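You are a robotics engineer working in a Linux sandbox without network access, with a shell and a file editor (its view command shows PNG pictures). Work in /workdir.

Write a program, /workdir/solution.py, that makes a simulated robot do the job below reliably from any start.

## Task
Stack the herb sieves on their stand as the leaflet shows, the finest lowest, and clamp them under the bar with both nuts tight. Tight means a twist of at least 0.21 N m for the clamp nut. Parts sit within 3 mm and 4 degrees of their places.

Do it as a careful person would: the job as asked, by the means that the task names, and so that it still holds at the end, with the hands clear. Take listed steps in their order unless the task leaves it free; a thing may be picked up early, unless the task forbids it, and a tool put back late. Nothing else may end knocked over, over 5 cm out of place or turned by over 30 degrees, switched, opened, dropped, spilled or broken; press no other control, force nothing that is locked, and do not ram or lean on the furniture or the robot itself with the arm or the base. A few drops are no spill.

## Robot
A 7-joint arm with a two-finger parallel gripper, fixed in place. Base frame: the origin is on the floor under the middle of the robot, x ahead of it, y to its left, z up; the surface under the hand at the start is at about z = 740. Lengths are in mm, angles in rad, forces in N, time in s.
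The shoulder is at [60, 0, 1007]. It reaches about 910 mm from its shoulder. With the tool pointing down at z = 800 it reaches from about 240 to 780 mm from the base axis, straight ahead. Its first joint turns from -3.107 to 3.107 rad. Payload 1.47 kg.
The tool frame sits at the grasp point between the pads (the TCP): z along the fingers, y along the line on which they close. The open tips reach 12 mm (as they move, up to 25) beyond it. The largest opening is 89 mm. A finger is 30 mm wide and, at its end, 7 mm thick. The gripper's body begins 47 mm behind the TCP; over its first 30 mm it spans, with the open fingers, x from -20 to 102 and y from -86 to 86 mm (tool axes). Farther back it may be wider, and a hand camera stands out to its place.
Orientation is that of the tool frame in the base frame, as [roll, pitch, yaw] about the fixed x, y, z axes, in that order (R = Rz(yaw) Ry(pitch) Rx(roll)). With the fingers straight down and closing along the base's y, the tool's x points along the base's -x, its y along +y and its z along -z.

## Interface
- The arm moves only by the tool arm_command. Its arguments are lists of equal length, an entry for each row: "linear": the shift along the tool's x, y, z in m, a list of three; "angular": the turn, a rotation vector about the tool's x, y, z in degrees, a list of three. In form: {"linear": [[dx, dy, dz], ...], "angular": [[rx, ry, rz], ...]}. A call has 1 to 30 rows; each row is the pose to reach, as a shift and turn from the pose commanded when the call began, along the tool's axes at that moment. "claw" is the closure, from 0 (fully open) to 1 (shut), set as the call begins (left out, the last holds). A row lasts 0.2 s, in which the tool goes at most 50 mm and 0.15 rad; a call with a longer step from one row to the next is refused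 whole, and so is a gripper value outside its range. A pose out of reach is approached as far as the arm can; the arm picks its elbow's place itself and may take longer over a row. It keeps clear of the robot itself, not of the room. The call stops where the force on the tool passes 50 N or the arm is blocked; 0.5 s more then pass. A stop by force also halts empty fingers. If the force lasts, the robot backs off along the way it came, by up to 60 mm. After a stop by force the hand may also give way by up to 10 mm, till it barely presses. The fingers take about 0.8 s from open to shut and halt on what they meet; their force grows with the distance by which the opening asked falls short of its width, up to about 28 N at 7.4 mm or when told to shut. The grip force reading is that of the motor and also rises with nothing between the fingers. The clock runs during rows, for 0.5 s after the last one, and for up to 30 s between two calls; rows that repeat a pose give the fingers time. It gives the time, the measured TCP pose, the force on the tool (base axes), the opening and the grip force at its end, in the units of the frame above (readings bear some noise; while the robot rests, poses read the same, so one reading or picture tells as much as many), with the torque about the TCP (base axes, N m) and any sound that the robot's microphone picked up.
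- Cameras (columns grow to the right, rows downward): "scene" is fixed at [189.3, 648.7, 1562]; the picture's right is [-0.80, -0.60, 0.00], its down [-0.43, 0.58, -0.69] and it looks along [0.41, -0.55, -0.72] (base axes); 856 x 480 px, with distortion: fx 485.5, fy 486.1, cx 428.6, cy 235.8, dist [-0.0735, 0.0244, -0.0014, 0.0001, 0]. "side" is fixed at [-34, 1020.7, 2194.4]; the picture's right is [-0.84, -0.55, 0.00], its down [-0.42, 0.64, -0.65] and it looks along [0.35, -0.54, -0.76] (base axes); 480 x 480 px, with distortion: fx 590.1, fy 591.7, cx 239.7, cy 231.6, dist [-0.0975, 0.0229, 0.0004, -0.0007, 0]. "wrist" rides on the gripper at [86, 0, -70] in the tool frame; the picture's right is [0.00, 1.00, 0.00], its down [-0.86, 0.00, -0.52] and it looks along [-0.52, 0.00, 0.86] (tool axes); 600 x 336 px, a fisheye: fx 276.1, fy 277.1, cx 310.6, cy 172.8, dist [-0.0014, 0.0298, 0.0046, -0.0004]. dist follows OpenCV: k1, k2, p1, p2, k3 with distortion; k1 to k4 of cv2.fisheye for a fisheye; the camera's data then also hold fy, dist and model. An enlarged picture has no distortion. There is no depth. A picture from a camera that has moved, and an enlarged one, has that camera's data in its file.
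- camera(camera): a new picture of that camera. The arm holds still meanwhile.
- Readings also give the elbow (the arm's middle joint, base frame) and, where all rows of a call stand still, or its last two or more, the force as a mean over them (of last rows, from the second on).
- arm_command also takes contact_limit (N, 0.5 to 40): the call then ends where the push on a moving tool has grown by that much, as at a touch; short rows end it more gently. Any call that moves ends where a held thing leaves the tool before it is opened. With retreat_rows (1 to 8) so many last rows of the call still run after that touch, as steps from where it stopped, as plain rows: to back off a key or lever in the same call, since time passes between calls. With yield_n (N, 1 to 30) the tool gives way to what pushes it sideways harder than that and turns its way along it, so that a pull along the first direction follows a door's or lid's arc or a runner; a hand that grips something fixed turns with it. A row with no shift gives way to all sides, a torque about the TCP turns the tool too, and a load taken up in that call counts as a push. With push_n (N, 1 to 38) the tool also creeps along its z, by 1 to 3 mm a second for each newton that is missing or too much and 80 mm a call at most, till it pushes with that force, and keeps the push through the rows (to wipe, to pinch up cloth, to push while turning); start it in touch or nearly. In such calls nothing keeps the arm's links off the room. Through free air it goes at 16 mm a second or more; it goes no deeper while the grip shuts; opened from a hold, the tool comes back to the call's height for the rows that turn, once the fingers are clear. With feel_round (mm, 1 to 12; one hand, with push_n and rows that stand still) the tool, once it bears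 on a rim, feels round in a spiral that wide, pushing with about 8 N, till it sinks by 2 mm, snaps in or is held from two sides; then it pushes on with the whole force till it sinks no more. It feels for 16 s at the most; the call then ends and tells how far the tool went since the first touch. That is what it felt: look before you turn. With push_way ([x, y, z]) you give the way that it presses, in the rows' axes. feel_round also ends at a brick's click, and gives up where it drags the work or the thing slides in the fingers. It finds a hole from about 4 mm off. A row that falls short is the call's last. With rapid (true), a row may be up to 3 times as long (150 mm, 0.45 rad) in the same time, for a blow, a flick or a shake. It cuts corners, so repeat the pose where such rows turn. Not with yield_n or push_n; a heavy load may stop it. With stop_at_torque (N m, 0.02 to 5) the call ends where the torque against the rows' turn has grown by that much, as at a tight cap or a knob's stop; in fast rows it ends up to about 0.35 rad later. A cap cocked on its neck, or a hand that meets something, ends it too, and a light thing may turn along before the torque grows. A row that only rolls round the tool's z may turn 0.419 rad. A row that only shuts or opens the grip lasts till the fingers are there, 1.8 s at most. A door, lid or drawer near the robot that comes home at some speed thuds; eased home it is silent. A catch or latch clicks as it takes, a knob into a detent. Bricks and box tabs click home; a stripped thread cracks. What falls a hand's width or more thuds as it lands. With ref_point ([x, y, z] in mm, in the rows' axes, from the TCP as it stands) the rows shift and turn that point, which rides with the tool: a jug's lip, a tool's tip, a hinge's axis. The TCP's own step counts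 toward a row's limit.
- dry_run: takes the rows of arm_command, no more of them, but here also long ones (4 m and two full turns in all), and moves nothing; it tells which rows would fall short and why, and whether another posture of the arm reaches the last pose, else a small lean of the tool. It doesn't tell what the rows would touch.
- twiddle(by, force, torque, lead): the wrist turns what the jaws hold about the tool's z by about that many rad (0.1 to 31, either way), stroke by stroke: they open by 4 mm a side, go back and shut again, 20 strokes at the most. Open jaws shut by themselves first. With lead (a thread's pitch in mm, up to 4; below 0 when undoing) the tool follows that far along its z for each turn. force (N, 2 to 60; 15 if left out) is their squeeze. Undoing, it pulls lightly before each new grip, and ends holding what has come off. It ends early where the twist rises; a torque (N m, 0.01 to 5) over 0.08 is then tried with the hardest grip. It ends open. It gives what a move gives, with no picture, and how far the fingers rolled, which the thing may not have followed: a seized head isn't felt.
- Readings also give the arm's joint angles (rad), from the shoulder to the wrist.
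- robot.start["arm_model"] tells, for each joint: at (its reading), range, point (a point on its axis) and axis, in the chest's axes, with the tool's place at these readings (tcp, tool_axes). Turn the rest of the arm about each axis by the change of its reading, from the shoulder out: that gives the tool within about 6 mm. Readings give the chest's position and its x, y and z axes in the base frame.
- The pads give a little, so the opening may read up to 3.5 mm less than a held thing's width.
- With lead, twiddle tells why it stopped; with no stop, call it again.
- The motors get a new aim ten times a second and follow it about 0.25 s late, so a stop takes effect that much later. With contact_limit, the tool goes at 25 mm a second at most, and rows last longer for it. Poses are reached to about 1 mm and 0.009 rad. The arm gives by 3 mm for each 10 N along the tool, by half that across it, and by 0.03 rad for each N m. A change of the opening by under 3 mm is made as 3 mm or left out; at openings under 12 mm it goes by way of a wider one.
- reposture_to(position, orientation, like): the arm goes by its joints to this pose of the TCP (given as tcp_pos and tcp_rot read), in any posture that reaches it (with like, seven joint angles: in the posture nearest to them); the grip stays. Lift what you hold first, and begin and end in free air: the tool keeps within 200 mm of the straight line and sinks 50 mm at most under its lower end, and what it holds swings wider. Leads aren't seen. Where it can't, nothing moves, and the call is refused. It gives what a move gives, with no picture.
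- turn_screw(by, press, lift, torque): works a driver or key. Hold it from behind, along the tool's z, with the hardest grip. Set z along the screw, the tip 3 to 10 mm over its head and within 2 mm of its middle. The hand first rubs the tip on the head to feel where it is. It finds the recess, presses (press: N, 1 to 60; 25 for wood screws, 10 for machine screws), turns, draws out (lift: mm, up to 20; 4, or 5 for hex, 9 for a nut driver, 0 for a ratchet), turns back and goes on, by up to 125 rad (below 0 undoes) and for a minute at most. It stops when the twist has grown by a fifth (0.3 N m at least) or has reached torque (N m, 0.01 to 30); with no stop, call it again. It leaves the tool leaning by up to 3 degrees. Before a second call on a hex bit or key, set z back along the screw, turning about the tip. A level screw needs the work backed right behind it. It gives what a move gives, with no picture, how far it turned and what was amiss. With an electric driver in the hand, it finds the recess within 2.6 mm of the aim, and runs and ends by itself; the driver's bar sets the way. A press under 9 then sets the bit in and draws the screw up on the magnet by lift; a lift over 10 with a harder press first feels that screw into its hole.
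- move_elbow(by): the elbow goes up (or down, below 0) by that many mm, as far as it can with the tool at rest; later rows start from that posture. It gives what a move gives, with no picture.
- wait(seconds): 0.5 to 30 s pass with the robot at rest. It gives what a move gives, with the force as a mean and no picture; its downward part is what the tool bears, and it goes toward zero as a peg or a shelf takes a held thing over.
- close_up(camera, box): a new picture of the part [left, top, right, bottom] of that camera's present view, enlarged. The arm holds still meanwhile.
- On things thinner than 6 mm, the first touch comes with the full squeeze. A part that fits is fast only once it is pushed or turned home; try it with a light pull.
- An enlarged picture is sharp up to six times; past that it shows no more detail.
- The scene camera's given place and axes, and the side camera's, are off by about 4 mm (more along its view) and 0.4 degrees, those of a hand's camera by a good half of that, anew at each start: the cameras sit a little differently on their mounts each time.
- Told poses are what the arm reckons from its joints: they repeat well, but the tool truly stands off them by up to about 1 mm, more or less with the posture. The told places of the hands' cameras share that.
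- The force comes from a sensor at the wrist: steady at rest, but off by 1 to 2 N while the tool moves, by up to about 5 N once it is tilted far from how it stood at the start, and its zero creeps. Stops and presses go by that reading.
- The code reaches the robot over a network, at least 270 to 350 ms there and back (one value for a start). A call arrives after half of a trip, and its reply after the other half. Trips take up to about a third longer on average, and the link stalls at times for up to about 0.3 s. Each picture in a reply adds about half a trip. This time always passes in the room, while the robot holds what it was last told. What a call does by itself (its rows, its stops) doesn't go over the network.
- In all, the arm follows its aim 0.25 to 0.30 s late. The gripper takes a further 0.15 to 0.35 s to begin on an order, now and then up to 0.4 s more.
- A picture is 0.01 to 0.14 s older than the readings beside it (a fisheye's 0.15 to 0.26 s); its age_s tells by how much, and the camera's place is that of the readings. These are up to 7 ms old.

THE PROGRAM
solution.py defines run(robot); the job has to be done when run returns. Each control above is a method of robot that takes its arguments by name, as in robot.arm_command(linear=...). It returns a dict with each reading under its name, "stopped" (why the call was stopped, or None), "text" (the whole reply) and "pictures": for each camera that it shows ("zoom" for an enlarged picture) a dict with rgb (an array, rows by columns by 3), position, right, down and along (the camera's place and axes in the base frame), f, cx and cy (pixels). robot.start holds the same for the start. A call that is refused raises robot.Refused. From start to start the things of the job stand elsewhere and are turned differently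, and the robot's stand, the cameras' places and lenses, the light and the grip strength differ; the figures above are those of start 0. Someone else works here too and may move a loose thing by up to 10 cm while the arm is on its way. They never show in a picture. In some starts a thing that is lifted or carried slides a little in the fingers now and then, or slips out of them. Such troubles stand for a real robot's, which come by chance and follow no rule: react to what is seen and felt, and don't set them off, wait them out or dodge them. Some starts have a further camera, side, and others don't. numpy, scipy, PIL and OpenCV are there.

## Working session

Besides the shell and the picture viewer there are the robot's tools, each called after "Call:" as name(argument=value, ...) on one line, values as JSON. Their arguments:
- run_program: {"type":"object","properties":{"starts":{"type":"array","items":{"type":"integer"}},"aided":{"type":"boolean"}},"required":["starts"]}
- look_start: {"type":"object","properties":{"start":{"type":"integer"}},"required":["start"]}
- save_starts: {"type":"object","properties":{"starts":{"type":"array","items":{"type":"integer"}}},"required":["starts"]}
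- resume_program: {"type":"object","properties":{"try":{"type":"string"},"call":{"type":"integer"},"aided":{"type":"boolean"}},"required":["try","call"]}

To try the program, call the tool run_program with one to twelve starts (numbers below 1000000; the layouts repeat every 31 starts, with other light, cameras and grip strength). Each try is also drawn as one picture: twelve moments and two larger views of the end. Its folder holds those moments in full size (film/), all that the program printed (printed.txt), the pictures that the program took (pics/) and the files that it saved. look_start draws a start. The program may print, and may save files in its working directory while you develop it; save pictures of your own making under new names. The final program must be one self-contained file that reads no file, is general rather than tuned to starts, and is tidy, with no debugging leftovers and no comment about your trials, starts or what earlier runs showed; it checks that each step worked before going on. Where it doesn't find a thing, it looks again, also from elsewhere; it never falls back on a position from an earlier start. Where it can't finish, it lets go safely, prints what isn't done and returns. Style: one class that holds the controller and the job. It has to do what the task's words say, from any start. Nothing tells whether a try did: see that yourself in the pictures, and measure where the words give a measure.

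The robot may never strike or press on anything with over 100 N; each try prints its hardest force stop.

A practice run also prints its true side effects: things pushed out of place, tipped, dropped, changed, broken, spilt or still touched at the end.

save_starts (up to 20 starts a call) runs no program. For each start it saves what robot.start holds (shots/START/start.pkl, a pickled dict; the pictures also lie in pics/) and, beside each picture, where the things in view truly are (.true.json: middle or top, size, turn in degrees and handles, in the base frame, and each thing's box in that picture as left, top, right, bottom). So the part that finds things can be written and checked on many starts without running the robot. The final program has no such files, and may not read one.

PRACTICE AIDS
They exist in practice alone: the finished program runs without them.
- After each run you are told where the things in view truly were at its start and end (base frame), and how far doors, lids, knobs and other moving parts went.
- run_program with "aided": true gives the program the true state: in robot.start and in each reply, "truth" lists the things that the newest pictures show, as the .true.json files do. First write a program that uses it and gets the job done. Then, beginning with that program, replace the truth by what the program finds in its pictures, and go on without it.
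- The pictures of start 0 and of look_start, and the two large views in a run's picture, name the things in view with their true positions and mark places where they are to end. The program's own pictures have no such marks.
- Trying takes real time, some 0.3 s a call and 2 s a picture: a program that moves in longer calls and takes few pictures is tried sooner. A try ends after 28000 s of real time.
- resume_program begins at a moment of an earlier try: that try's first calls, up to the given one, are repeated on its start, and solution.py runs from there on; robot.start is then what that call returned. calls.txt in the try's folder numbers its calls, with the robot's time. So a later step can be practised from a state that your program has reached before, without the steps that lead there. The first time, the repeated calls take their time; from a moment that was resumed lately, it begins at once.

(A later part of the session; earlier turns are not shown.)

View /workdir/runs/002_start0/pics/001_zoom.png

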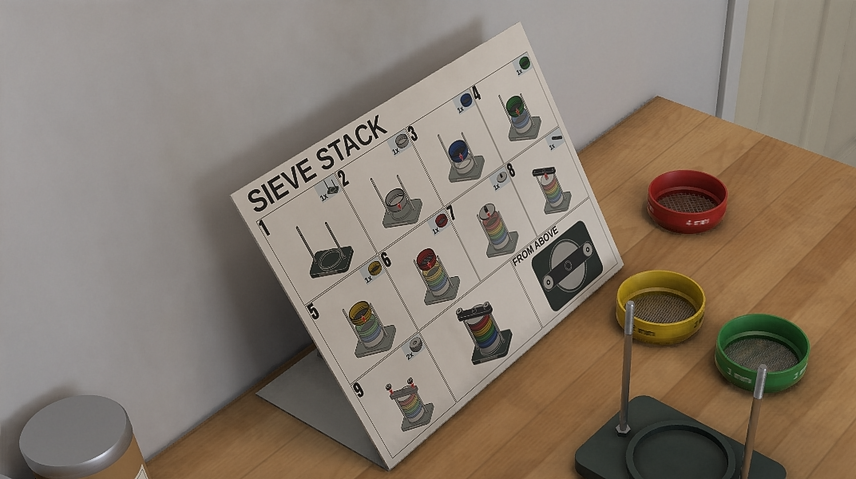

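View /workdir/runs/002_start0/pics/002_zoom.png

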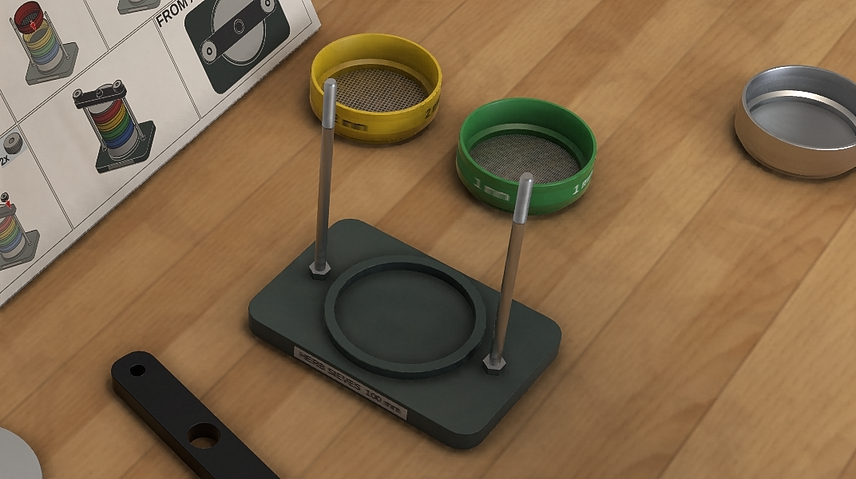

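View /workdir/runs/002_start0/pics/003_zoom.png

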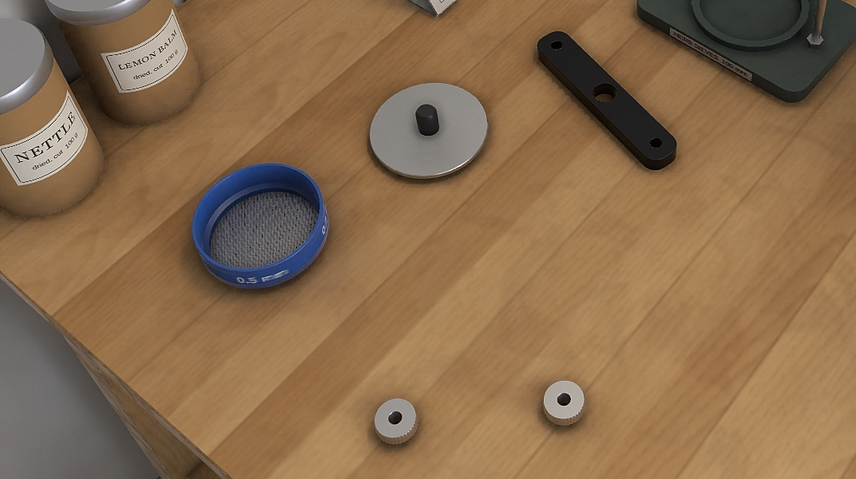

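View /workdir/runs/002_start0/pics/004_zoom.png

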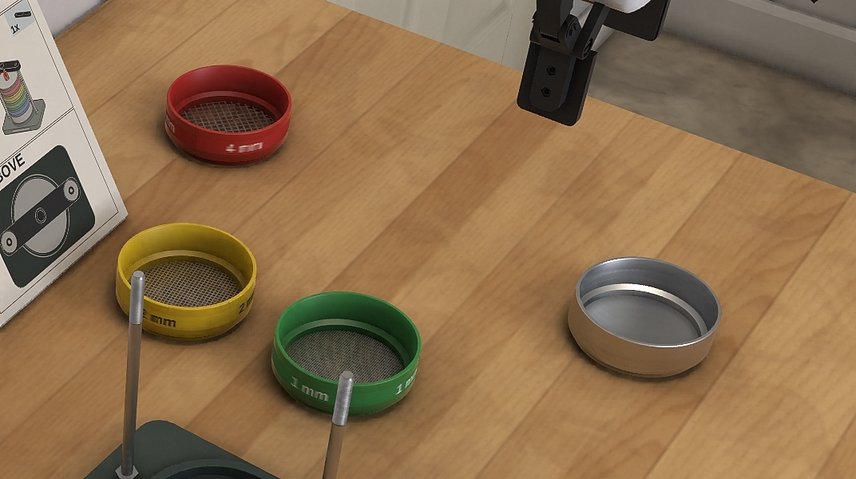

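View /workdir/runs/002_start0/film.png

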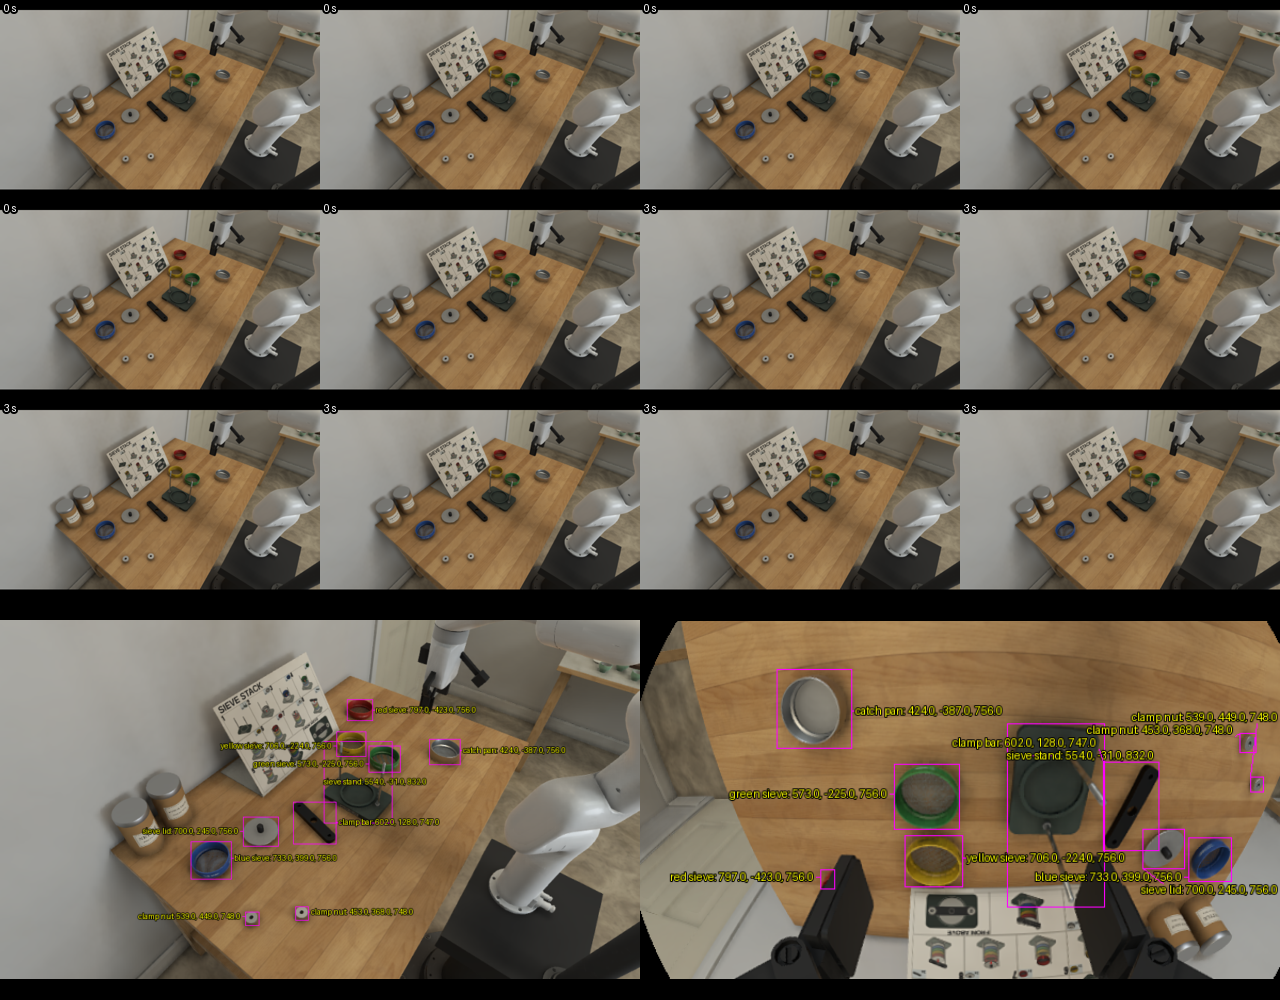

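```bash
cd /workdir; cat > /tmp/m.py <<'EOF'
import pickle, json, numpy as np
from PIL import Image, ImageDraw
for g in range(4):
    M = Image.new('RGB',(856*2,480*3))
    for i in range(6):
        s=g*6+i
        if s>=20: break
        d=pickle.load(open(f'shots/{s}/start.pkl','rb'))
        im=Image.fromarray(d['pictures']['scene']['rgb'])
        ImageDraw.Draw(im).text((5,5),str(s),fill=(255,0,0))
        M.paste(im,((i%2)*856,(i//2)*480))
    M.save(f'/tmp/scene{g}.png')
for s in range(20):
    d=pickle.load(open(f'shots/{s}/start.pkl','rb'))
    print(s, d['tcp_pos'], d['tcp_rot'], d['chest position'], {k:(v['rgb'].shape, v['position'].tolist(), v['f'], v['model']) for k,v in d['pictures'].items()})
    T={}
    for c in d['pictures']:
        for t in json.load(open(f'shots/{s}/pics/000_{c}.true.json'))['things']:
            T[(t['name'],tuple(t['centre']))]=t
    for t in T.values(): print('    ',t['name'],t['centre'],t['size'],t['yaw'],t['foot_top_z'])
EOF
python3 /tmp/m.py
```

```text
0 [436.6, -153.7, 1080.5] [-3.141, 0.0, -3.141] [-0.0, 0.0, 1007.0] {'scene': ((480, 856, 3), [189.3, 648.7, 1562.0], 485.5, 'radial'), 'wrist': ((336, 600, 3), [350.9, -155.0, 1150.0], 276.1, 'fisheye'), 'side': ((480, 480, 3), [-34.0, 1020.7, 2194.4], 590.1, 'radial')}
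     sieve stand [554.0, -31.0, 832.0] [184.0, 124.0, 185.0] 179.0 [740.0, 925.0]
     catch pan [424.0, -387.0, 756.0] [100.0, 100.0, 33.0] 154.0 [740.0, 773.0]
     blue sieve [733.0, 399.0, 756.0] [100.0, 100.0, 33.0] 49.0 [740.0, 773.0]
     green sieve [573.0, -225.0, 756.0] [100.0, 100.0, 33.0] -90.0 [740.0, 773.0]
     yellow sieve [706.0, -224.0, 756.0] [100.0, 100.0, 33.0] -80.0 [740.0, 773.0]
     red sieve [797.0, -423.0, 756.0] [100.0, 100.0, 33.0] -132.0 [740.0, 773.0]
     sieve lid [700.0, 245.0, 756.0] [100.0, 100.0, 33.0] 19.0 [740.0, 773.0]
     clamp bar [602.0, 128.0, 747.0] [172.0, 32.0, 15.0] -14.0 [740.0, 755.0]
     clamp nut [453.0, 368.0, 748.0] [30.0, 30.0, 16.0] 105.0 [740.0, 756.0]
     clamp nut [539.0, 449.0, 748.0] [30.0, 30.0, 16.0] 139.0 [740.0, 756.0]
1 [242.8, 310.1, 1072.2] [3.14, 0.002, 3.141] [0.0, 0.1, 1006.9] {'scene': ((480, 856, 3), [-165.9, -1029.7, 1631.7], 609.3, 'radial'), 'wrist': ((336, 600, 3), [157.6, 311.2, 1141.7], 276.1, 'fisheye'), 'side': ((480, 480, 3), [-123.7, -969.2, 2316.2], 590.1, 'radial')}
     sieve stand [512.0, -66.0, 832.0] [184.0, 124.0, 185.0] 4.0 [740.0, 925.0]
     catch pan [514.0, -506.0, 756.0] [100.0, 100.0, 33.0] -174.0 [740.0, 773.0]
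     blue sieve [524.0, 147.0, 756.0] [100.0, 100.0, 33.0] -42.0 [740.0, 773.0]
     green sieve [448.0, -295.0, 756.0] [100.0, 100.0, 33.0] -159.0 [740.0, 773.0]
     yellow sieve [694.0, -247.0, 756.0] [100.0, 100.0, 33.0] -92.0 [740.0, 773.0]
     red sieve [659.0, -386.0, 756.0] [100.0, 100.0, 33.0] -163.0 [740.0, 773.0]
     sieve lid [699.0, 389.0, 756.0] [100.0, 100.0, 33.0] 167.0 [740.0, 773.0]
     clamp bar [686.0, 26.0, 747.0] [172.0, 32.0, 15.0] -72.0 [740.0, 755.0]
     clamp nut [419.0, 243.0, 748.0] [30.0, 30.0, 16.0] -102.0 [740.0, 756.0]
     clamp nut [678.0, 242.0, 748.0] [30.0, 30.0, 16.0] 120.0 [740.0, 756.0]
2 [447.2, -146.2, 1058.6] [-3.142, 0.0, 3.14] [0.0, 0.1, 1007.1] {'scene': ((480, 856, 3), [-189.0, 734.2, 1776.8], 609.3, 'radial'), 'wrist': ((336, 600, 3), [360.3, -144.9, 1128.0], 276.1, 'fisheye'), 'side': ((480, 480, 3), [92.0, -959.5, 1776.8], 589.6, 'radial')}
     sieve stand [438.0, 66.0, 832.0] [184.0, 124.0, 185.0] -141.0 [740.0, 925.0]
     catch pan [576.0, -336.0, 756.0] [100.0, 100.0, 33.0] -168.0 [740.0, 773.0]
     blue sieve [435.0, 259.0, 756.0] [100.0, 100.0, 33.0] 25.0 [740.0, 773.0]
     green sieve [447.0, -159.0, 756.0] [100.0, 100.0, 33.0] -117.0 [740.0, 773.0]
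     yellow sieve [673.0, -140.0, 756.0] [100.0, 100.0, 33.0] -74.0 [740.0, 773.0]
     red sieve [747.0, -343.0, 756.0] [100.0, 100.0, 33.0] -138.0 [740.0, 773.0]
     sieve lid [786.0, 313.0, 756.0] [100.0, 100.0, 33.0] 161.0 [740.0, 773.0]
     clamp bar [638.0, 55.0, 747.0] [172.0, 32.0, 15.0] 64.0 [740.0, 755.0]
     clamp nut [568.0, 210.0, 748.0] [30.0, 30.0, 16.0] 43.0 [740.0, 756.0]
     clamp nut [727.0, 148.0, 748.0] [30.0, 30.0, 16.0] 73.0 [740.0, 756.0]
3 [389.3, -250.1, 1082.5] [3.142, 0.0, 3.14] [-0.2, 0.0, 1007.0] {'scene': ((480, 856, 3), [261.5, 565.2, 1700.7], 415.2, 'radial'), 'wrist': ((336, 600, 3), [302.9, -250.8, 1152.2], 276.1, 'fisheye'), 'side': ((480, 480, 3), [65.5, 978.4, 2295.1], 590.1, 'radial')}
     sieve stand [501.0, -9.0, 832.0] [184.0, 124.0, 185.0] -128.0 [740.0, 925.0]
     catch pan [387.0, -363.0, 756.0] [100.0, 100.0, 33.0] 124.0 [740.0, 773.0]
     blue sieve [484.0, 207.0, 756.0] [100.0, 100.0, 33.0] -93.0 [740.0, 773.0]
     green sieve [540.0, -257.0, 756.0] [100.0, 100.0, 33.0] -81.0 [740.0, 773.0]
     yellow sieve [690.0, -221.0, 756.0] [100.0, 100.0, 33.0] -104.0 [740.0, 773.0]
     red sieve [729.0, -375.0, 756.0] [100.0, 100.0, 33.0] -54.0 [740.0, 773.0]
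     sieve lid [639.0, 436.0, 756.0] [100.0, 100.0, 33.0] -74.0 [740.0, 773.0]
     clamp bar [696.0, 9.0, 747.0] [172.0, 32.0, 15.0] -85.0 [740.0, 755.0]
     clamp nut [627.0, 249.0, 748.0] [30.0, 30.0, 16.0] 3.0 [740.0, 756.0]
     clamp nut [378.0, 468.0, 748.0] [30.0, 30.0, 16.0] 28.0 [740.0, 756.0]
4 [461.9, 92.1, 996.3] [3.142, -0.002, 3.138] [0.1, -0.1, 1007.0] {'scene': ((480, 856, 3), [-78.1, -720.7, 1410.7], 494.8, 'radial'), 'wrist': ((336, 600, 3), [376.9, 91.1, 1066.1], 276.1, 'fisheye'), 'side': ((480, 480, 3), [-542.9, -1173.8, 1786.3], 590.1, 'radial')}
     sieve stand [499.0, -142.0, 832.0] [184.0, 124.0, 185.0] -15.0 [740.0, 925.0]
     catch pan [467.0, -554.0, 756.0] [100.0, 100.0, 33.0] -20.0 [740.0, 773.0]
     blue sieve [711.0, 208.0, 756.0] [100.0, 100.0, 33.0] 29.0 [740.0, 773.0]
     green sieve [414.0, -333.0, 756.0] [100.0, 100.0, 33.0] 82.0 [740.0, 773.0]
     yellow sieve [676.0, -333.0, 756.0] [100.0, 100.0, 33.0] -6.0 [740.0, 773.0]
     red sieve [697.0, -503.0, 756.0] [100.0, 100.0, 33.0] 3.0 [740.0, 773.0]
     sieve lid [550.0, 137.0, 756.0] [100.0, 100.0, 33.0] -22.0 [740.0, 773.0]
     clamp bar [683.0, -68.0, 747.0] [172.0, 32.0, 15.0] 94.0 [740.0, 755.0]
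     clamp nut [360.0, 165.0, 748.0] [30.0, 30.0, 16.0] -85.0 [740.0, 756.0]
     clamp nut [537.0, 326.0, 748.0] [30.0, 30.0, 16.0] -68.0 [740.0, 756.0]
5 [397.8, 234.6, 1071.3] [-3.14, 0.0, -3.141] [-0.1, -0.1, 1007.0] {'scene': ((480, 856, 3), [303.4, -689.5, 1534.7], 456.1, 'radial'), 'wrist': ((336, 600, 3), [311.9, 233.5, 1140.8], 276.1, 'fisheye'), 'side': ((480, 480, 3), [-319.6, -955.0, 2025.0], 590.1, 'radial')}
     sieve stand [503.0, 74.0, 832.0] [184.0, 124.0, 185.0] -162.0 [740.0, 925.0]
     catch pan [398.0, -257.0, 756.0] [100.0, 100.0, 33.0] -143.0 [740.0, 773.0]
     blue sieve [496.0, 274.0, 756.0] [100.0, 100.0, 33.0] 162.0 [740.0, 773.0]
     green sieve [567.0, -158.0, 756.0] [100.0, 100.0, 33.0] -172.0 [740.0, 773.0]
     yellow sieve [711.0, -158.0, 756.0] [100.0, 100.0, 33.0] -88.0 [740.0, 773.0]
     red sieve [544.0, -360.0, 756.0] [100.0, 100.0, 33.0] -88.0 [740.0, 773.0]
     sieve lid [804.0, 244.0, 756.0] [100.0, 100.0, 33.0] 76.0 [740.0, 773.0]
     clamp bar [695.0, 61.0, 747.0] [172.0, 32.0, 15.0] -120.0 [740.0, 755.0]
     clamp nut [698.0, 259.0, 748.0] [30.0, 30.0, 16.0] 143.0 [740.0, 756.0]
     clamp nut [597.0, 328.0, 748.0] [30.0, 30.0, 16.0] 59.0 [740.0, 756.0]
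6 [394.1, -242.8, 1053.1] [-3.141, 0.0, -3.141] [-0.2, -0.0, 1007.0] {'scene': ((480, 856, 3), [311.5, 529.7, 1728.0], 471.8, 'radial'), 'wrist': ((336, 600, 3), [307.4, -242.3, 1123.0], 276.1, 'fisheye'), 'side': ((480, 480, 3), [-276.2, 765.2, 1648.9], 590.1, 'radial')}
     sieve stand [511.0, 42.0, 832.0] [184.0, 124.0, 185.0] 63.0 [740.0, 925.0]
     catch pan [548.0, -378.0, 756.0] [100.0, 100.0, 33.0] -147.0 [740.0, 773.0]
     blue sieve [553.0, 242.0, 756.0] [100.0, 100.0, 33.0] -173.0 [740.0, 773.0]
     green sieve [525.0, -208.0, 756.0] [100.0, 100.0, 33.0] 119.0 [740.0, 773.0]
     yellow sieve [667.0, -160.0, 756.0] [100.0, 100.0, 33.0] -80.0 [740.0, 773.0]
     red sieve [783.0, -404.0, 756.0] [100.0, 100.0, 33.0] -123.0 [740.0, 773.0]
     sieve lid [744.0, 286.0, 756.0] [100.0, 100.0, 33.0] 152.0 [740.0, 773.0]
     clamp bar [693.0, 18.0, 747.0] [172.0, 32.0, 15.0] -99.0 [740.0, 755.0]
     clamp nut [462.0, 394.0, 748.0] [30.0, 30.0, 16.0] 27.0 [740.0, 756.0]
     clamp nut [542.0, 482.0, 748.0] [30.0, 30.0, 16.0] 31.0 [740.0, 756.0]
7 [408.2, -218.6, 1024.3] [3.141, 0.0, -3.141] [-0.1, 0.0, 1007.1] {'scene': ((480, 856, 3), [-276.9, 738.6, 1631.5], 609.3, 'radial'), 'wrist': ((336, 600, 3), [322.4, -219.8, 1093.8], 276.1, 'fisheye'), 'side': ((480, 480, 3), [-49.5, 1304.9, 1842.0], 590.1, 'radial')}
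     sieve stand [510.0, -5.0, 832.0] [184.0, 124.0, 185.0] 18.0 [740.0, 925.0]
     catch pan [515.0, -443.0, 756.0] [100.0, 100.0, 33.0] 77.0 [740.0, 773.0]
     blue sieve [460.0, 201.0, 756.0] [100.0, 100.0, 33.0] 162.0 [740.0, 773.0]
     green sieve [484.0, -252.0, 756.0] [100.0, 100.0, 33.0] 13.0 [740.0, 773.0]
     yellow sieve [656.0, -297.0, 756.0] [100.0, 100.0, 33.0] 30.0 [740.0, 773.0]
     red sieve [821.0, -396.0, 756.0] [100.0, 100.0, 33.0] -166.0 [740.0, 773.0]
     sieve lid [797.0, 312.0, 756.0] [100.0, 100.0, 33.0] -8.0 [740.0, 773.0]
     clamp bar [697.0, -31.0, 747.0] [172.0, 32.0, 15.0] 108.0 [740.0, 755.0]
     clamp nut [562.0, 387.0, 748.0] [30.0, 30.0, 16.0] 174.0 [740.0, 756.0]
     clamp nut [626.0, 368.0, 748.0] [30.0, 30.0, 16.0] 132.0 [740.0, 756.0]
8 [417.3, 332.6, 1072.9] [3.141, 0.0, 3.142] [-0.0, -0.2, 1007.1] {'scene': ((480, 856, 3), [-26.3, -885.7, 1868.5], 547.2, 'radial'), 'wrist': ((336, 600, 3), [330.9, 331.4, 1142.5], 276.1, 'fisheye'), 'side': ((480, 480, 3), [692.0, 766.3, 1870.1], 580.3, 'radial')}
     sieve stand [578.0, -20.0, 832.0] [184.0, 124.0, 185.0] -84.0 [740.0, 925.0]
     catch pan [392.0, -528.0, 756.0] [100.0, 100.0, 33.0] 28.0 [740.0, 773.0]
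     blue sieve [446.0, 206.0, 756.0] [100.0, 100.0, 33.0] 33.0 [740.0, 773.0]
     green sieve [435.0, -278.0, 756.0] [100.0, 100.0, 33.0] 179.0 [740.0, 773.0]
     yellow sieve [673.0, -341.0, 756.0] [100.0, 100.0, 33.0] -170.0 [740.0, 773.0]
     red sieve [593.0, -481.0, 756.0] [100.0, 100.0, 33.0] 180.0 [740.0, 773.0]
     sieve lid [645.0, 170.0, 756.0] [100.0, 100.0, 33.0] 56.0 [740.0, 773.0]
     clamp bar [716.0, -151.0, 747.0] [172.0, 32.0, 15.0] -116.0 [740.0, 755.0]
     clamp nut [768.0, 147.0, 748.0] [30.0, 30.0, 16.0] -133.0 [740.0, 756.0]
     clamp nut [697.0, 278.0, 748.0] [30.0, 30.0, 16.0] 47.0 [740.0, 756.0]
9 [443.3, 236.9, 1014.5] [-3.141, 0.0, -3.142] [0.0, 0.1, 1007.0] {'scene': ((480, 856, 3), [-268.0, -1205.0, 1847.9], 609.3, 'radial'), 'wrist': ((336, 600, 3), [359.0, 237.6, 1084.4], 276.1, 'fisheye'), 'side': ((480, 480, 3), [83.8, -674.7, 1450.9], 383.6, 'radial')}
     sieve stand [567.0, 17.0, 832.0] [184.0, 124.0, 185.0] 31.0 [740.0, 925.0]
     catch pan [371.0, -228.0, 756.0] [100.0, 100.0, 33.0] 112.0 [740.0, 773.0]
     blue sieve [471.0, 212.0, 756.0] [100.0, 100.0, 33.0] -11.0 [740.0, 773.0]
     green sieve [527.0, -219.0, 756.0] [100.0, 100.0, 33.0] 117.0 [740.0, 773.0]
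     yellow sieve [663.0, -200.0, 756.0] [100.0, 100.0, 33.0] -1.0 [740.0, 773.0]
     red sieve [810.0, -390.0, 756.0] [100.0, 100.0, 33.0] -116.0 [740.0, 773.0]
     sieve lid [665.0, 447.0, 756.0] [100.0, 100.0, 33.0] -162.0 [740.0, 773.0]
     clamp bar [727.0, 7.0, 747.0] [172.0, 32.0, 15.0] 80.0 [740.0, 755.0]
     clamp nut [497.0, 478.0, 748.0] [30.0, 30.0, 16.0] 15.0 [740.0, 756.0]
     clamp nut [575.0, 224.0, 748.0] [30.0, 30.0, 16.0] 123.0 [740.0, 756.0]
10 [323.2, 355.5, 1001.0] [-3.14, 0.0, 3.14] [0.0, -0.1, 1007.0] {'scene': ((480, 856, 3), [-168.3, -1254.8, 2034.3], 609.3, 'radial'), 'wrist': ((336, 600, 3), [236.9, 355.2, 1071.1], 276.1, 'fisheye'), 'side': ((480, 480, 3), [74.4, -818.7, 1437.2], 406.9, 'radial')}
     sieve stand [514.0, -64.0, 832.0] [184.0, 124.0, 185.0] 77.0 [740.0, 925.0]
     catch pan [437.0, -444.0, 756.0] [100.0, 100.0, 33.0] 29.0 [740.0, 773.0]
     blue sieve [455.0, 203.0, 756.0] [100.0, 100.0, 33.0] -36.0 [740.0, 773.0]
     green sieve [534.0, -258.0, 756.0] [100.0, 100.0, 33.0] 0.0 [740.0, 773.0]
     yellow sieve [684.0, -183.0, 756.0] [100.0, 100.0, 33.0] 111.0 [740.0, 773.0]
     red sieve [766.0, -462.0, 756.0] [100.0, 100.0, 33.0] 179.0 [740.0, 773.0]
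     sieve lid [739.0, 373.0, 756.0] [100.0, 100.0, 33.0] -44.0 [740.0, 773.0]
     clamp bar [690.0, 106.0, 747.0] [172.0, 32.0, 15.0] -166.0 [740.0, 755.0]
     clamp nut [642.0, 176.0, 748.0] [30.0, 30.0, 16.0] -78.0 [740.0, 756.0]
     clamp nut [561.0, 410.0, 748.0] [30.0, 30.0, 16.0] 129.0 [740.0, 756.0]
11 [403.3, 127.6, 1050.1] [3.141, 0.0, 3.14] [0.0, -0.0, 1006.9] {'scene': ((480, 856, 3), [25.1, -727.9, 1962.1], 576.4, 'radial'), 'wrist': ((336, 600, 3), [316.2, 128.3, 1119.6], 276.1, 'fisheye'), 'side': ((480, 480, 3), [148.6, 568.1, 1697.0], 443.9, 'radial')}
     sieve stand [498.0, 32.0, 832.0] [184.0, 124.0, 185.0] -86.0 [740.0, 925.0]
     catch pan [479.0, -316.0, 756.0] [100.0, 100.0, 33.0] -41.0 [740.0, 773.0]
     blue sieve [428.0, 357.0, 756.0] [100.0, 100.0, 33.0] -152.0 [740.0, 773.0]
     green sieve [504.0, -157.0, 756.0] [100.0, 100.0, 33.0] 162.0 [740.0, 773.0]
     yellow sieve [704.0, -127.0, 756.0] [100.0, 100.0, 33.0] -85.0 [740.0, 773.0]
     red sieve [739.0, -348.0, 756.0] [100.0, 100.0, 33.0] -69.0 [740.0, 773.0]
     sieve lid [802.0, 386.0, 756.0] [100.0, 100.0, 33.0] 78.0 [740.0, 773.0]
     clamp bar [633.0, 225.0, 747.0] [172.0, 32.0, 15.0] 4.0 [740.0, 755.0]
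     clamp nut [436.0, 177.0, 748.0] [30.0, 30.0, 16.0] 114.0 [740.0, 756.0]
     clamp nut [543.0, 398.0, 748.0] [30.0, 30.0, 16.0] -28.0 [740.0, 756.0]
12 [406.2, 166.2, 990.5] [3.141, 0.0, 3.14] [0.0, 0.0, 1007.0] {'scene': ((480, 856, 3), [331.2, -736.9, 1517.9], 423.2, 'radial'), 'wrist': ((336, 600, 3), [321.8, 166.1, 1060.0], 276.1, 'fisheye'), 'side': ((480, 480, 3), [323.1, 828.2, 1517.9], 440.8, 'radial')}
     sieve stand [430.0, 113.0, 832.0] [184.0, 124.0, 185.0] 154.0 [740.0, 925.0]
     catch pan [430.0, -353.0, 756.0] [100.0, 100.0, 33.0] 102.0 [740.0, 773.0]
     blue sieve [550.0, 443.0, 756.0] [100.0, 100.0, 33.0] 163.0 [740.0, 773.0]
     green sieve [422.0, -96.0, 756.0] [100.0, 100.0, 33.0] 8.0 [740.0, 773.0]
     yellow sieve [706.0, -150.0, 756.0] [100.0, 100.0, 33.0] -88.0 [740.0, 773.0]
     red sieve [583.0, -288.0, 756.0] [100.0, 100.0, 33.0] -150.0 [740.0, 773.0]
     sieve lid [693.0, 441.0, 756.0] [100.0, 100.0, 33.0] -7.0 [740.0, 773.0]
     clamp bar [715.0, 17.0, 747.0] [172.0, 32.0, 15.0] 116.0 [740.0, 755.0]
     clamp nut [644.0, 271.0, 748.0] [30.0, 30.0, 16.0] 122.0 [740.0, 756.0]
     clamp nut [720.0, 197.0, 748.0] [30.0, 30.0, 16.0] 31.0 [740.0, 756.0]
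13 [267.4, 436.3, 1068.4] [-3.141, 0.0, 3.142] [-0.0, -0.0, 1007.1] {'scene': ((480, 856, 3), [-44.4, -472.1, 1642.9], 452.7, 'radial'), 'wrist': ((336, 600, 3), [181.9, 434.9, 1137.9], 276.1, 'fisheye'), 'side': ((480, 480, 3), [-85.0, -1343.7, 1872.5], 590.1, 'radial')}
     sieve stand [439.0, 116.0, 832.0] [184.0, 124.0, 185.0] 127.0 [740.0, 925.0]
     catch pan [364.0, -307.0, 756.0] [100.0, 100.0, 33.0] 98.0 [740.0, 773.0]
     blue sieve [511.0, 413.0, 756.0] [100.0, 100.0, 33.0] 98.0 [740.0, 773.0]
     green sieve [532.0, -117.0, 756.0] [100.0, 100.0, 33.0] 28.0 [740.0, 773.0]
     yellow sieve [697.0, -107.0, 756.0] [100.0, 100.0, 33.0] -97.0 [740.0, 773.0]
     red sieve [567.0, -367.0, 756.0] [100.0, 100.0, 33.0] 161.0 [740.0, 773.0]
     sieve lid [710.0, 502.0, 756.0] [100.0, 100.0, 33.0] -112.0 [740.0, 773.0]
     clamp bar [663.0, 87.0, 747.0] [172.0, 32.0, 15.0] 52.0 [740.0, 755.0]
     clamp nut [606.0, 236.0, 748.0] [30.0, 30.0, 16.0] -65.0 [740.0, 756.0]
     clamp nut [662.0, 312.0, 748.0] [30.0, 30.0, 16.0] 68.0 [740.0, 756.0]
14 [382.3, 140.8, 1095.0] [3.141, 0.0, 3.14] [0.0, 0.2, 1007.1] {'scene': ((480, 856, 3), [113.3, -676.6, 1464.8], 471.4, 'radial'), 'wrist': ((336, 600, 3), [297.5, 139.8, 1164.8], 276.1, 'fisheye'), 'side': ((480, 480, 3), [-226.5, -1197.6, 1883.9], 590.1, 'radial')}
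     sieve stand [504.0, -60.0, 832.0] [184.0, 124.0, 185.0] -88.0 [740.0, 925.0]
     catch pan [533.0, -401.0, 756.0] [100.0, 100.0, 33.0] 59.0 [740.0, 773.0]
     blue sieve [661.0, 148.0, 756.0] [100.0, 100.0, 33.0] 66.0 [740.0, 773.0]
     green sieve [553.0, -243.0, 756.0] [100.0, 100.0, 33.0] -147.0 [740.0, 773.0]
     yellow sieve [694.0, -246.0, 756.0] [100.0, 100.0, 33.0] -83.0 [740.0, 773.0]
     red sieve [792.0, -378.0, 756.0] [100.0, 100.0, 33.0] 176.0 [740.0, 773.0]
     sieve lid [663.0, 293.0, 756.0] [100.0, 100.0, 33.0] 161.0 [740.0, 773.0]
     clamp bar [471.0, 146.0, 747.0] [172.0, 32.0, 15.0] -7.0 [740.0, 755.0]
     clamp nut [680.0, 438.0, 748.0] [30.0, 30.0, 16.0] -161.0 [740.0, 756.0]
     clamp nut [515.0, 339.0, 748.0] [30.0, 30.0, 16.0] 79.0 [740.0, 756.0]
15 [413.2, 208.4, 1051.6] [-3.141, 0.0, -3.141] [0.1, -0.2, 1007.1] {'scene': ((480, 856, 3), [5.3, -1032.0, 1866.6], 609.3, 'radial'), 'wrist': ((336, 600, 3), [326.4, 208.4, 1121.3], 276.1, 'fisheye'), 'side': ((480, 480, 3), [775.8, 481.5, 1592.4], 342.0, 'radial')}
     sieve stand [444.0, -155.0, 832.0] [184.0, 124.0, 185.0] -10.0 [740.0, 925.0]
     catch pan [419.0, -523.0, 756.0] [100.0, 100.0, 33.0] -164.0 [740.0, 773.0]
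     blue sieve [585.0, 80.0, 756.0] [100.0, 100.0, 33.0] -56.0 [740.0, 773.0]
     green sieve [472.0, -359.0, 756.0] [100.0, 100.0, 33.0] -148.0 [740.0, 773.0]
     yellow sieve [676.0, -379.0, 756.0] [100.0, 100.0, 33.0] -122.0 [740.0, 773.0]
     red sieve [660.0, -597.0, 756.0] [100.0, 100.0, 33.0] 102.0 [740.0, 773.0]
     sieve lid [353.0, 242.0, 756.0] [100.0, 100.0, 33.0] -106.0 [740.0, 773.0]
     clamp bar [667.0, -155.0, 747.0] [172.0, 32.0, 15.0] 123.0 [740.0, 755.0]
     clamp nut [714.0, 211.0, 748.0] [30.0, 30.0, 16.0] -160.0 [740.0, 756.0]
     clamp nut [605.0, -25.0, 748.0] [30.0, 30.0, 16.0] -25.0 [740.0, 756.0]
16 [338.7, 379.5, 998.1] [3.141, 0.0, 3.14] [-0.1, -0.1, 1007.1] {'scene': ((480, 856, 3), [302.7, -649.9, 1624.8], 406.9, 'radial'), 'wrist': ((336, 600, 3), [253.9, 379.0, 1067.8], 276.1, 'fisheye'), 'side': ((480, 480, 3), [-462.1, -1156.7, 1763.3], 590.1, 'radial')}
     sieve stand [545.0, 65.0, 832.0] [184.0, 124.0, 185.0] -170.0 [740.0, 925.0]
     catch pan [496.0, -358.0, 756.0] [100.0, 100.0, 33.0] 47.0 [740.0, 773.0]
     blue sieve [472.0, 256.0, 756.0] [100.0, 100.0, 33.0] -75.0 [740.0, 773.0]
     green sieve [527.0, -98.0, 756.0] [100.0, 100.0, 33.0] 86.0 [740.0, 773.0]
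     yellow sieve [675.0, -103.0, 756.0] [100.0, 100.0, 33.0] -104.0 [740.0, 773.0]
     red sieve [700.0, -240.0, 756.0] [100.0, 100.0, 33.0] -6.0 [740.0, 773.0]
     sieve lid [702.0, 426.0, 756.0] [100.0, 100.0, 33.0] 17.0 [740.0, 773.0]
     clamp bar [719.0, 146.0, 747.0] [172.0, 32.0, 15.0] -74.0 [740.0, 755.0]
     clamp nut [595.0, 222.0, 748.0] [30.0, 30.0, 16.0] -113.0 [740.0, 756.0]
     clamp nut [636.0, 310.0, 748.0] [30.0, 30.0, 16.0] 78.0 [740.0, 756.0]
17 [448.6, -278.0, 1018.9] [-3.14, 0.0, 3.141] [0.0, 0.0, 1006.9] {'scene': ((480, 856, 3), [142.6, 630.4, 1371.1], 494.6, 'radial'), 'wrist': ((336, 600, 3), [363.6, -278.9, 1088.6], 276.1, 'fisheye'), 'side': ((480, 480, 3), [31.7, 802.1, 2252.0], 590.1, 'radial')}
     sieve stand [554.0, -29.0, 832.0] [184.0, 124.0, 185.0] 177.0 [740.0, 925.0]
     catch pan [503.0, -359.0, 756.0] [100.0, 100.0, 33.0] 98.0 [740.0, 773.0]
     blue sieve [497.0, 203.0, 756.0] [100.0, 100.0, 33.0] -99.0 [740.0, 773.0]
     green sieve [527.0, -203.0, 756.0] [100.0, 100.0, 33.0] 35.0 [740.0, 773.0]
     yellow sieve [725.0, -204.0, 756.0] [100.0, 100.0, 33.0] 166.0 [740.0, 773.0]
     red sieve [829.0, -357.0, 756.0] [100.0, 100.0, 33.0] -120.0 [740.0, 773.0]
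     sieve lid [713.0, 158.0, 756.0] [100.0, 100.0, 33.0] -85.0 [740.0, 773.0]
     clamp bar [744.0, -3.0, 747.0] [172.0, 32.0, 15.0] -81.0 [740.0, 755.0]
     clamp nut [472.0, 340.0, 748.0] [30.0, 30.0, 16.0] -178.0 [740.0, 756.0]
     clamp nut [666.0, 321.0, 748.0] [30.0, 30.0, 16.0] -69.0 [740.0, 756.0]
18 [448.5, 111.7, 994.9] [-3.142, 0.0, -3.14] [0.0, -0.0, 1006.9] {'scene': ((480, 856, 3), [265.6, 559.0, 1636.8], 557.6, 'radial'), 'wrist': ((336, 600, 3), [361.8, 111.5, 1064.4], 276.1, 'fisheye'), 'side': ((480, 480, 3), [43.8, -724.2, 1858.1], 519.8, 'radial')}
     sieve stand [575.0, -18.0, 832.0] [184.0, 124.0, 185.0] -92.0 [740.0, 925.0]
     catch pan [396.0, -329.0, 756.0] [100.0, 100.0, 33.0] 60.0 [740.0, 773.0]
     blue sieve [616.0, 182.0, 756.0] [100.0, 100.0, 33.0] 57.0 [740.0, 773.0]
     green sieve [574.0, -192.0, 756.0] [100.0, 100.0, 33.0] 169.0 [740.0, 773.0]
     yellow sieve [738.0, -60.0, 756.0] [100.0, 100.0, 33.0] -56.0 [740.0, 773.0]
     red sieve [731.0, -286.0, 756.0] [100.0, 100.0, 33.0] -101.0 [740.0, 773.0]
     sieve lid [805.0, 332.0, 756.0] [100.0, 100.0, 33.0] -10.0 [740.0, 773.0]
     clamp bar [754.0, 120.0, 747.0] [172.0, 32.0, 15.0] -87.0 [740.0, 755.0]
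     clamp nut [505.0, 159.0, 748.0] [30.0, 30.0, 16.0] -27.0 [740.0, 756.0]
     clamp nut [581.0, 397.0, 748.0] [30.0, 30.0, 16.0] 98.0 [740.0, 756.0]
19 [426.0, -182.5, 1005.2] [3.141, 0.004, 3.141] [0.0, -0.0, 1007.2] {'scene': ((480, 856, 3), [255.8, -687.4, 1724.0], 402.9, 'radial'), 'wrist': ((336, 600, 3), [341.2, -181.9, 1074.5], 276.1, 'fisheye'), 'side': ((480, 480, 3), [180.8, 302.9, 1724.1], 421.3, 'radial')}
     sieve stand [480.0, -178.0, 832.0] [184.0, 124.0, 185.0] -80.0 [740.0, 925.0]
     catch pan [462.0, -522.0, 756.0] [100.0, 100.0, 33.0] -73.0 [740.0, 773.0]
     blue sieve [668.0, 95.0, 756.0] [100.0, 100.0, 33.0] 171.0 [740.0, 773.0]
     green sieve [463.0, -383.0, 756.0] [100.0, 100.0, 33.0] -15.0 [740.0, 773.0]
     yellow sieve [646.0, -237.0, 756.0] [100.0, 100.0, 33.0] -120.0 [740.0, 773.0]
     red sieve [757.0, -485.0, 756.0] [100.0, 100.0, 33.0] -72.0 [740.0, 773.0]
     sieve lid [814.0, 196.0, 756.0] [100.0, 100.0, 33.0] -85.0 [740.0, 773.0]
     clamp bar [663.0, -104.0, 747.0] [172.0, 32.0, 15.0] 23.0 [740.0, 755.0]
     clamp nut [558.0, -14.0, 748.0] [30.0, 30.0, 16.0] 24.0 [740.0, 756.0]
     clamp nut [437.0, -31.0, 748.0] [30.0, 30.0, 16.0] 82.0 [740.0, 756.0]
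```

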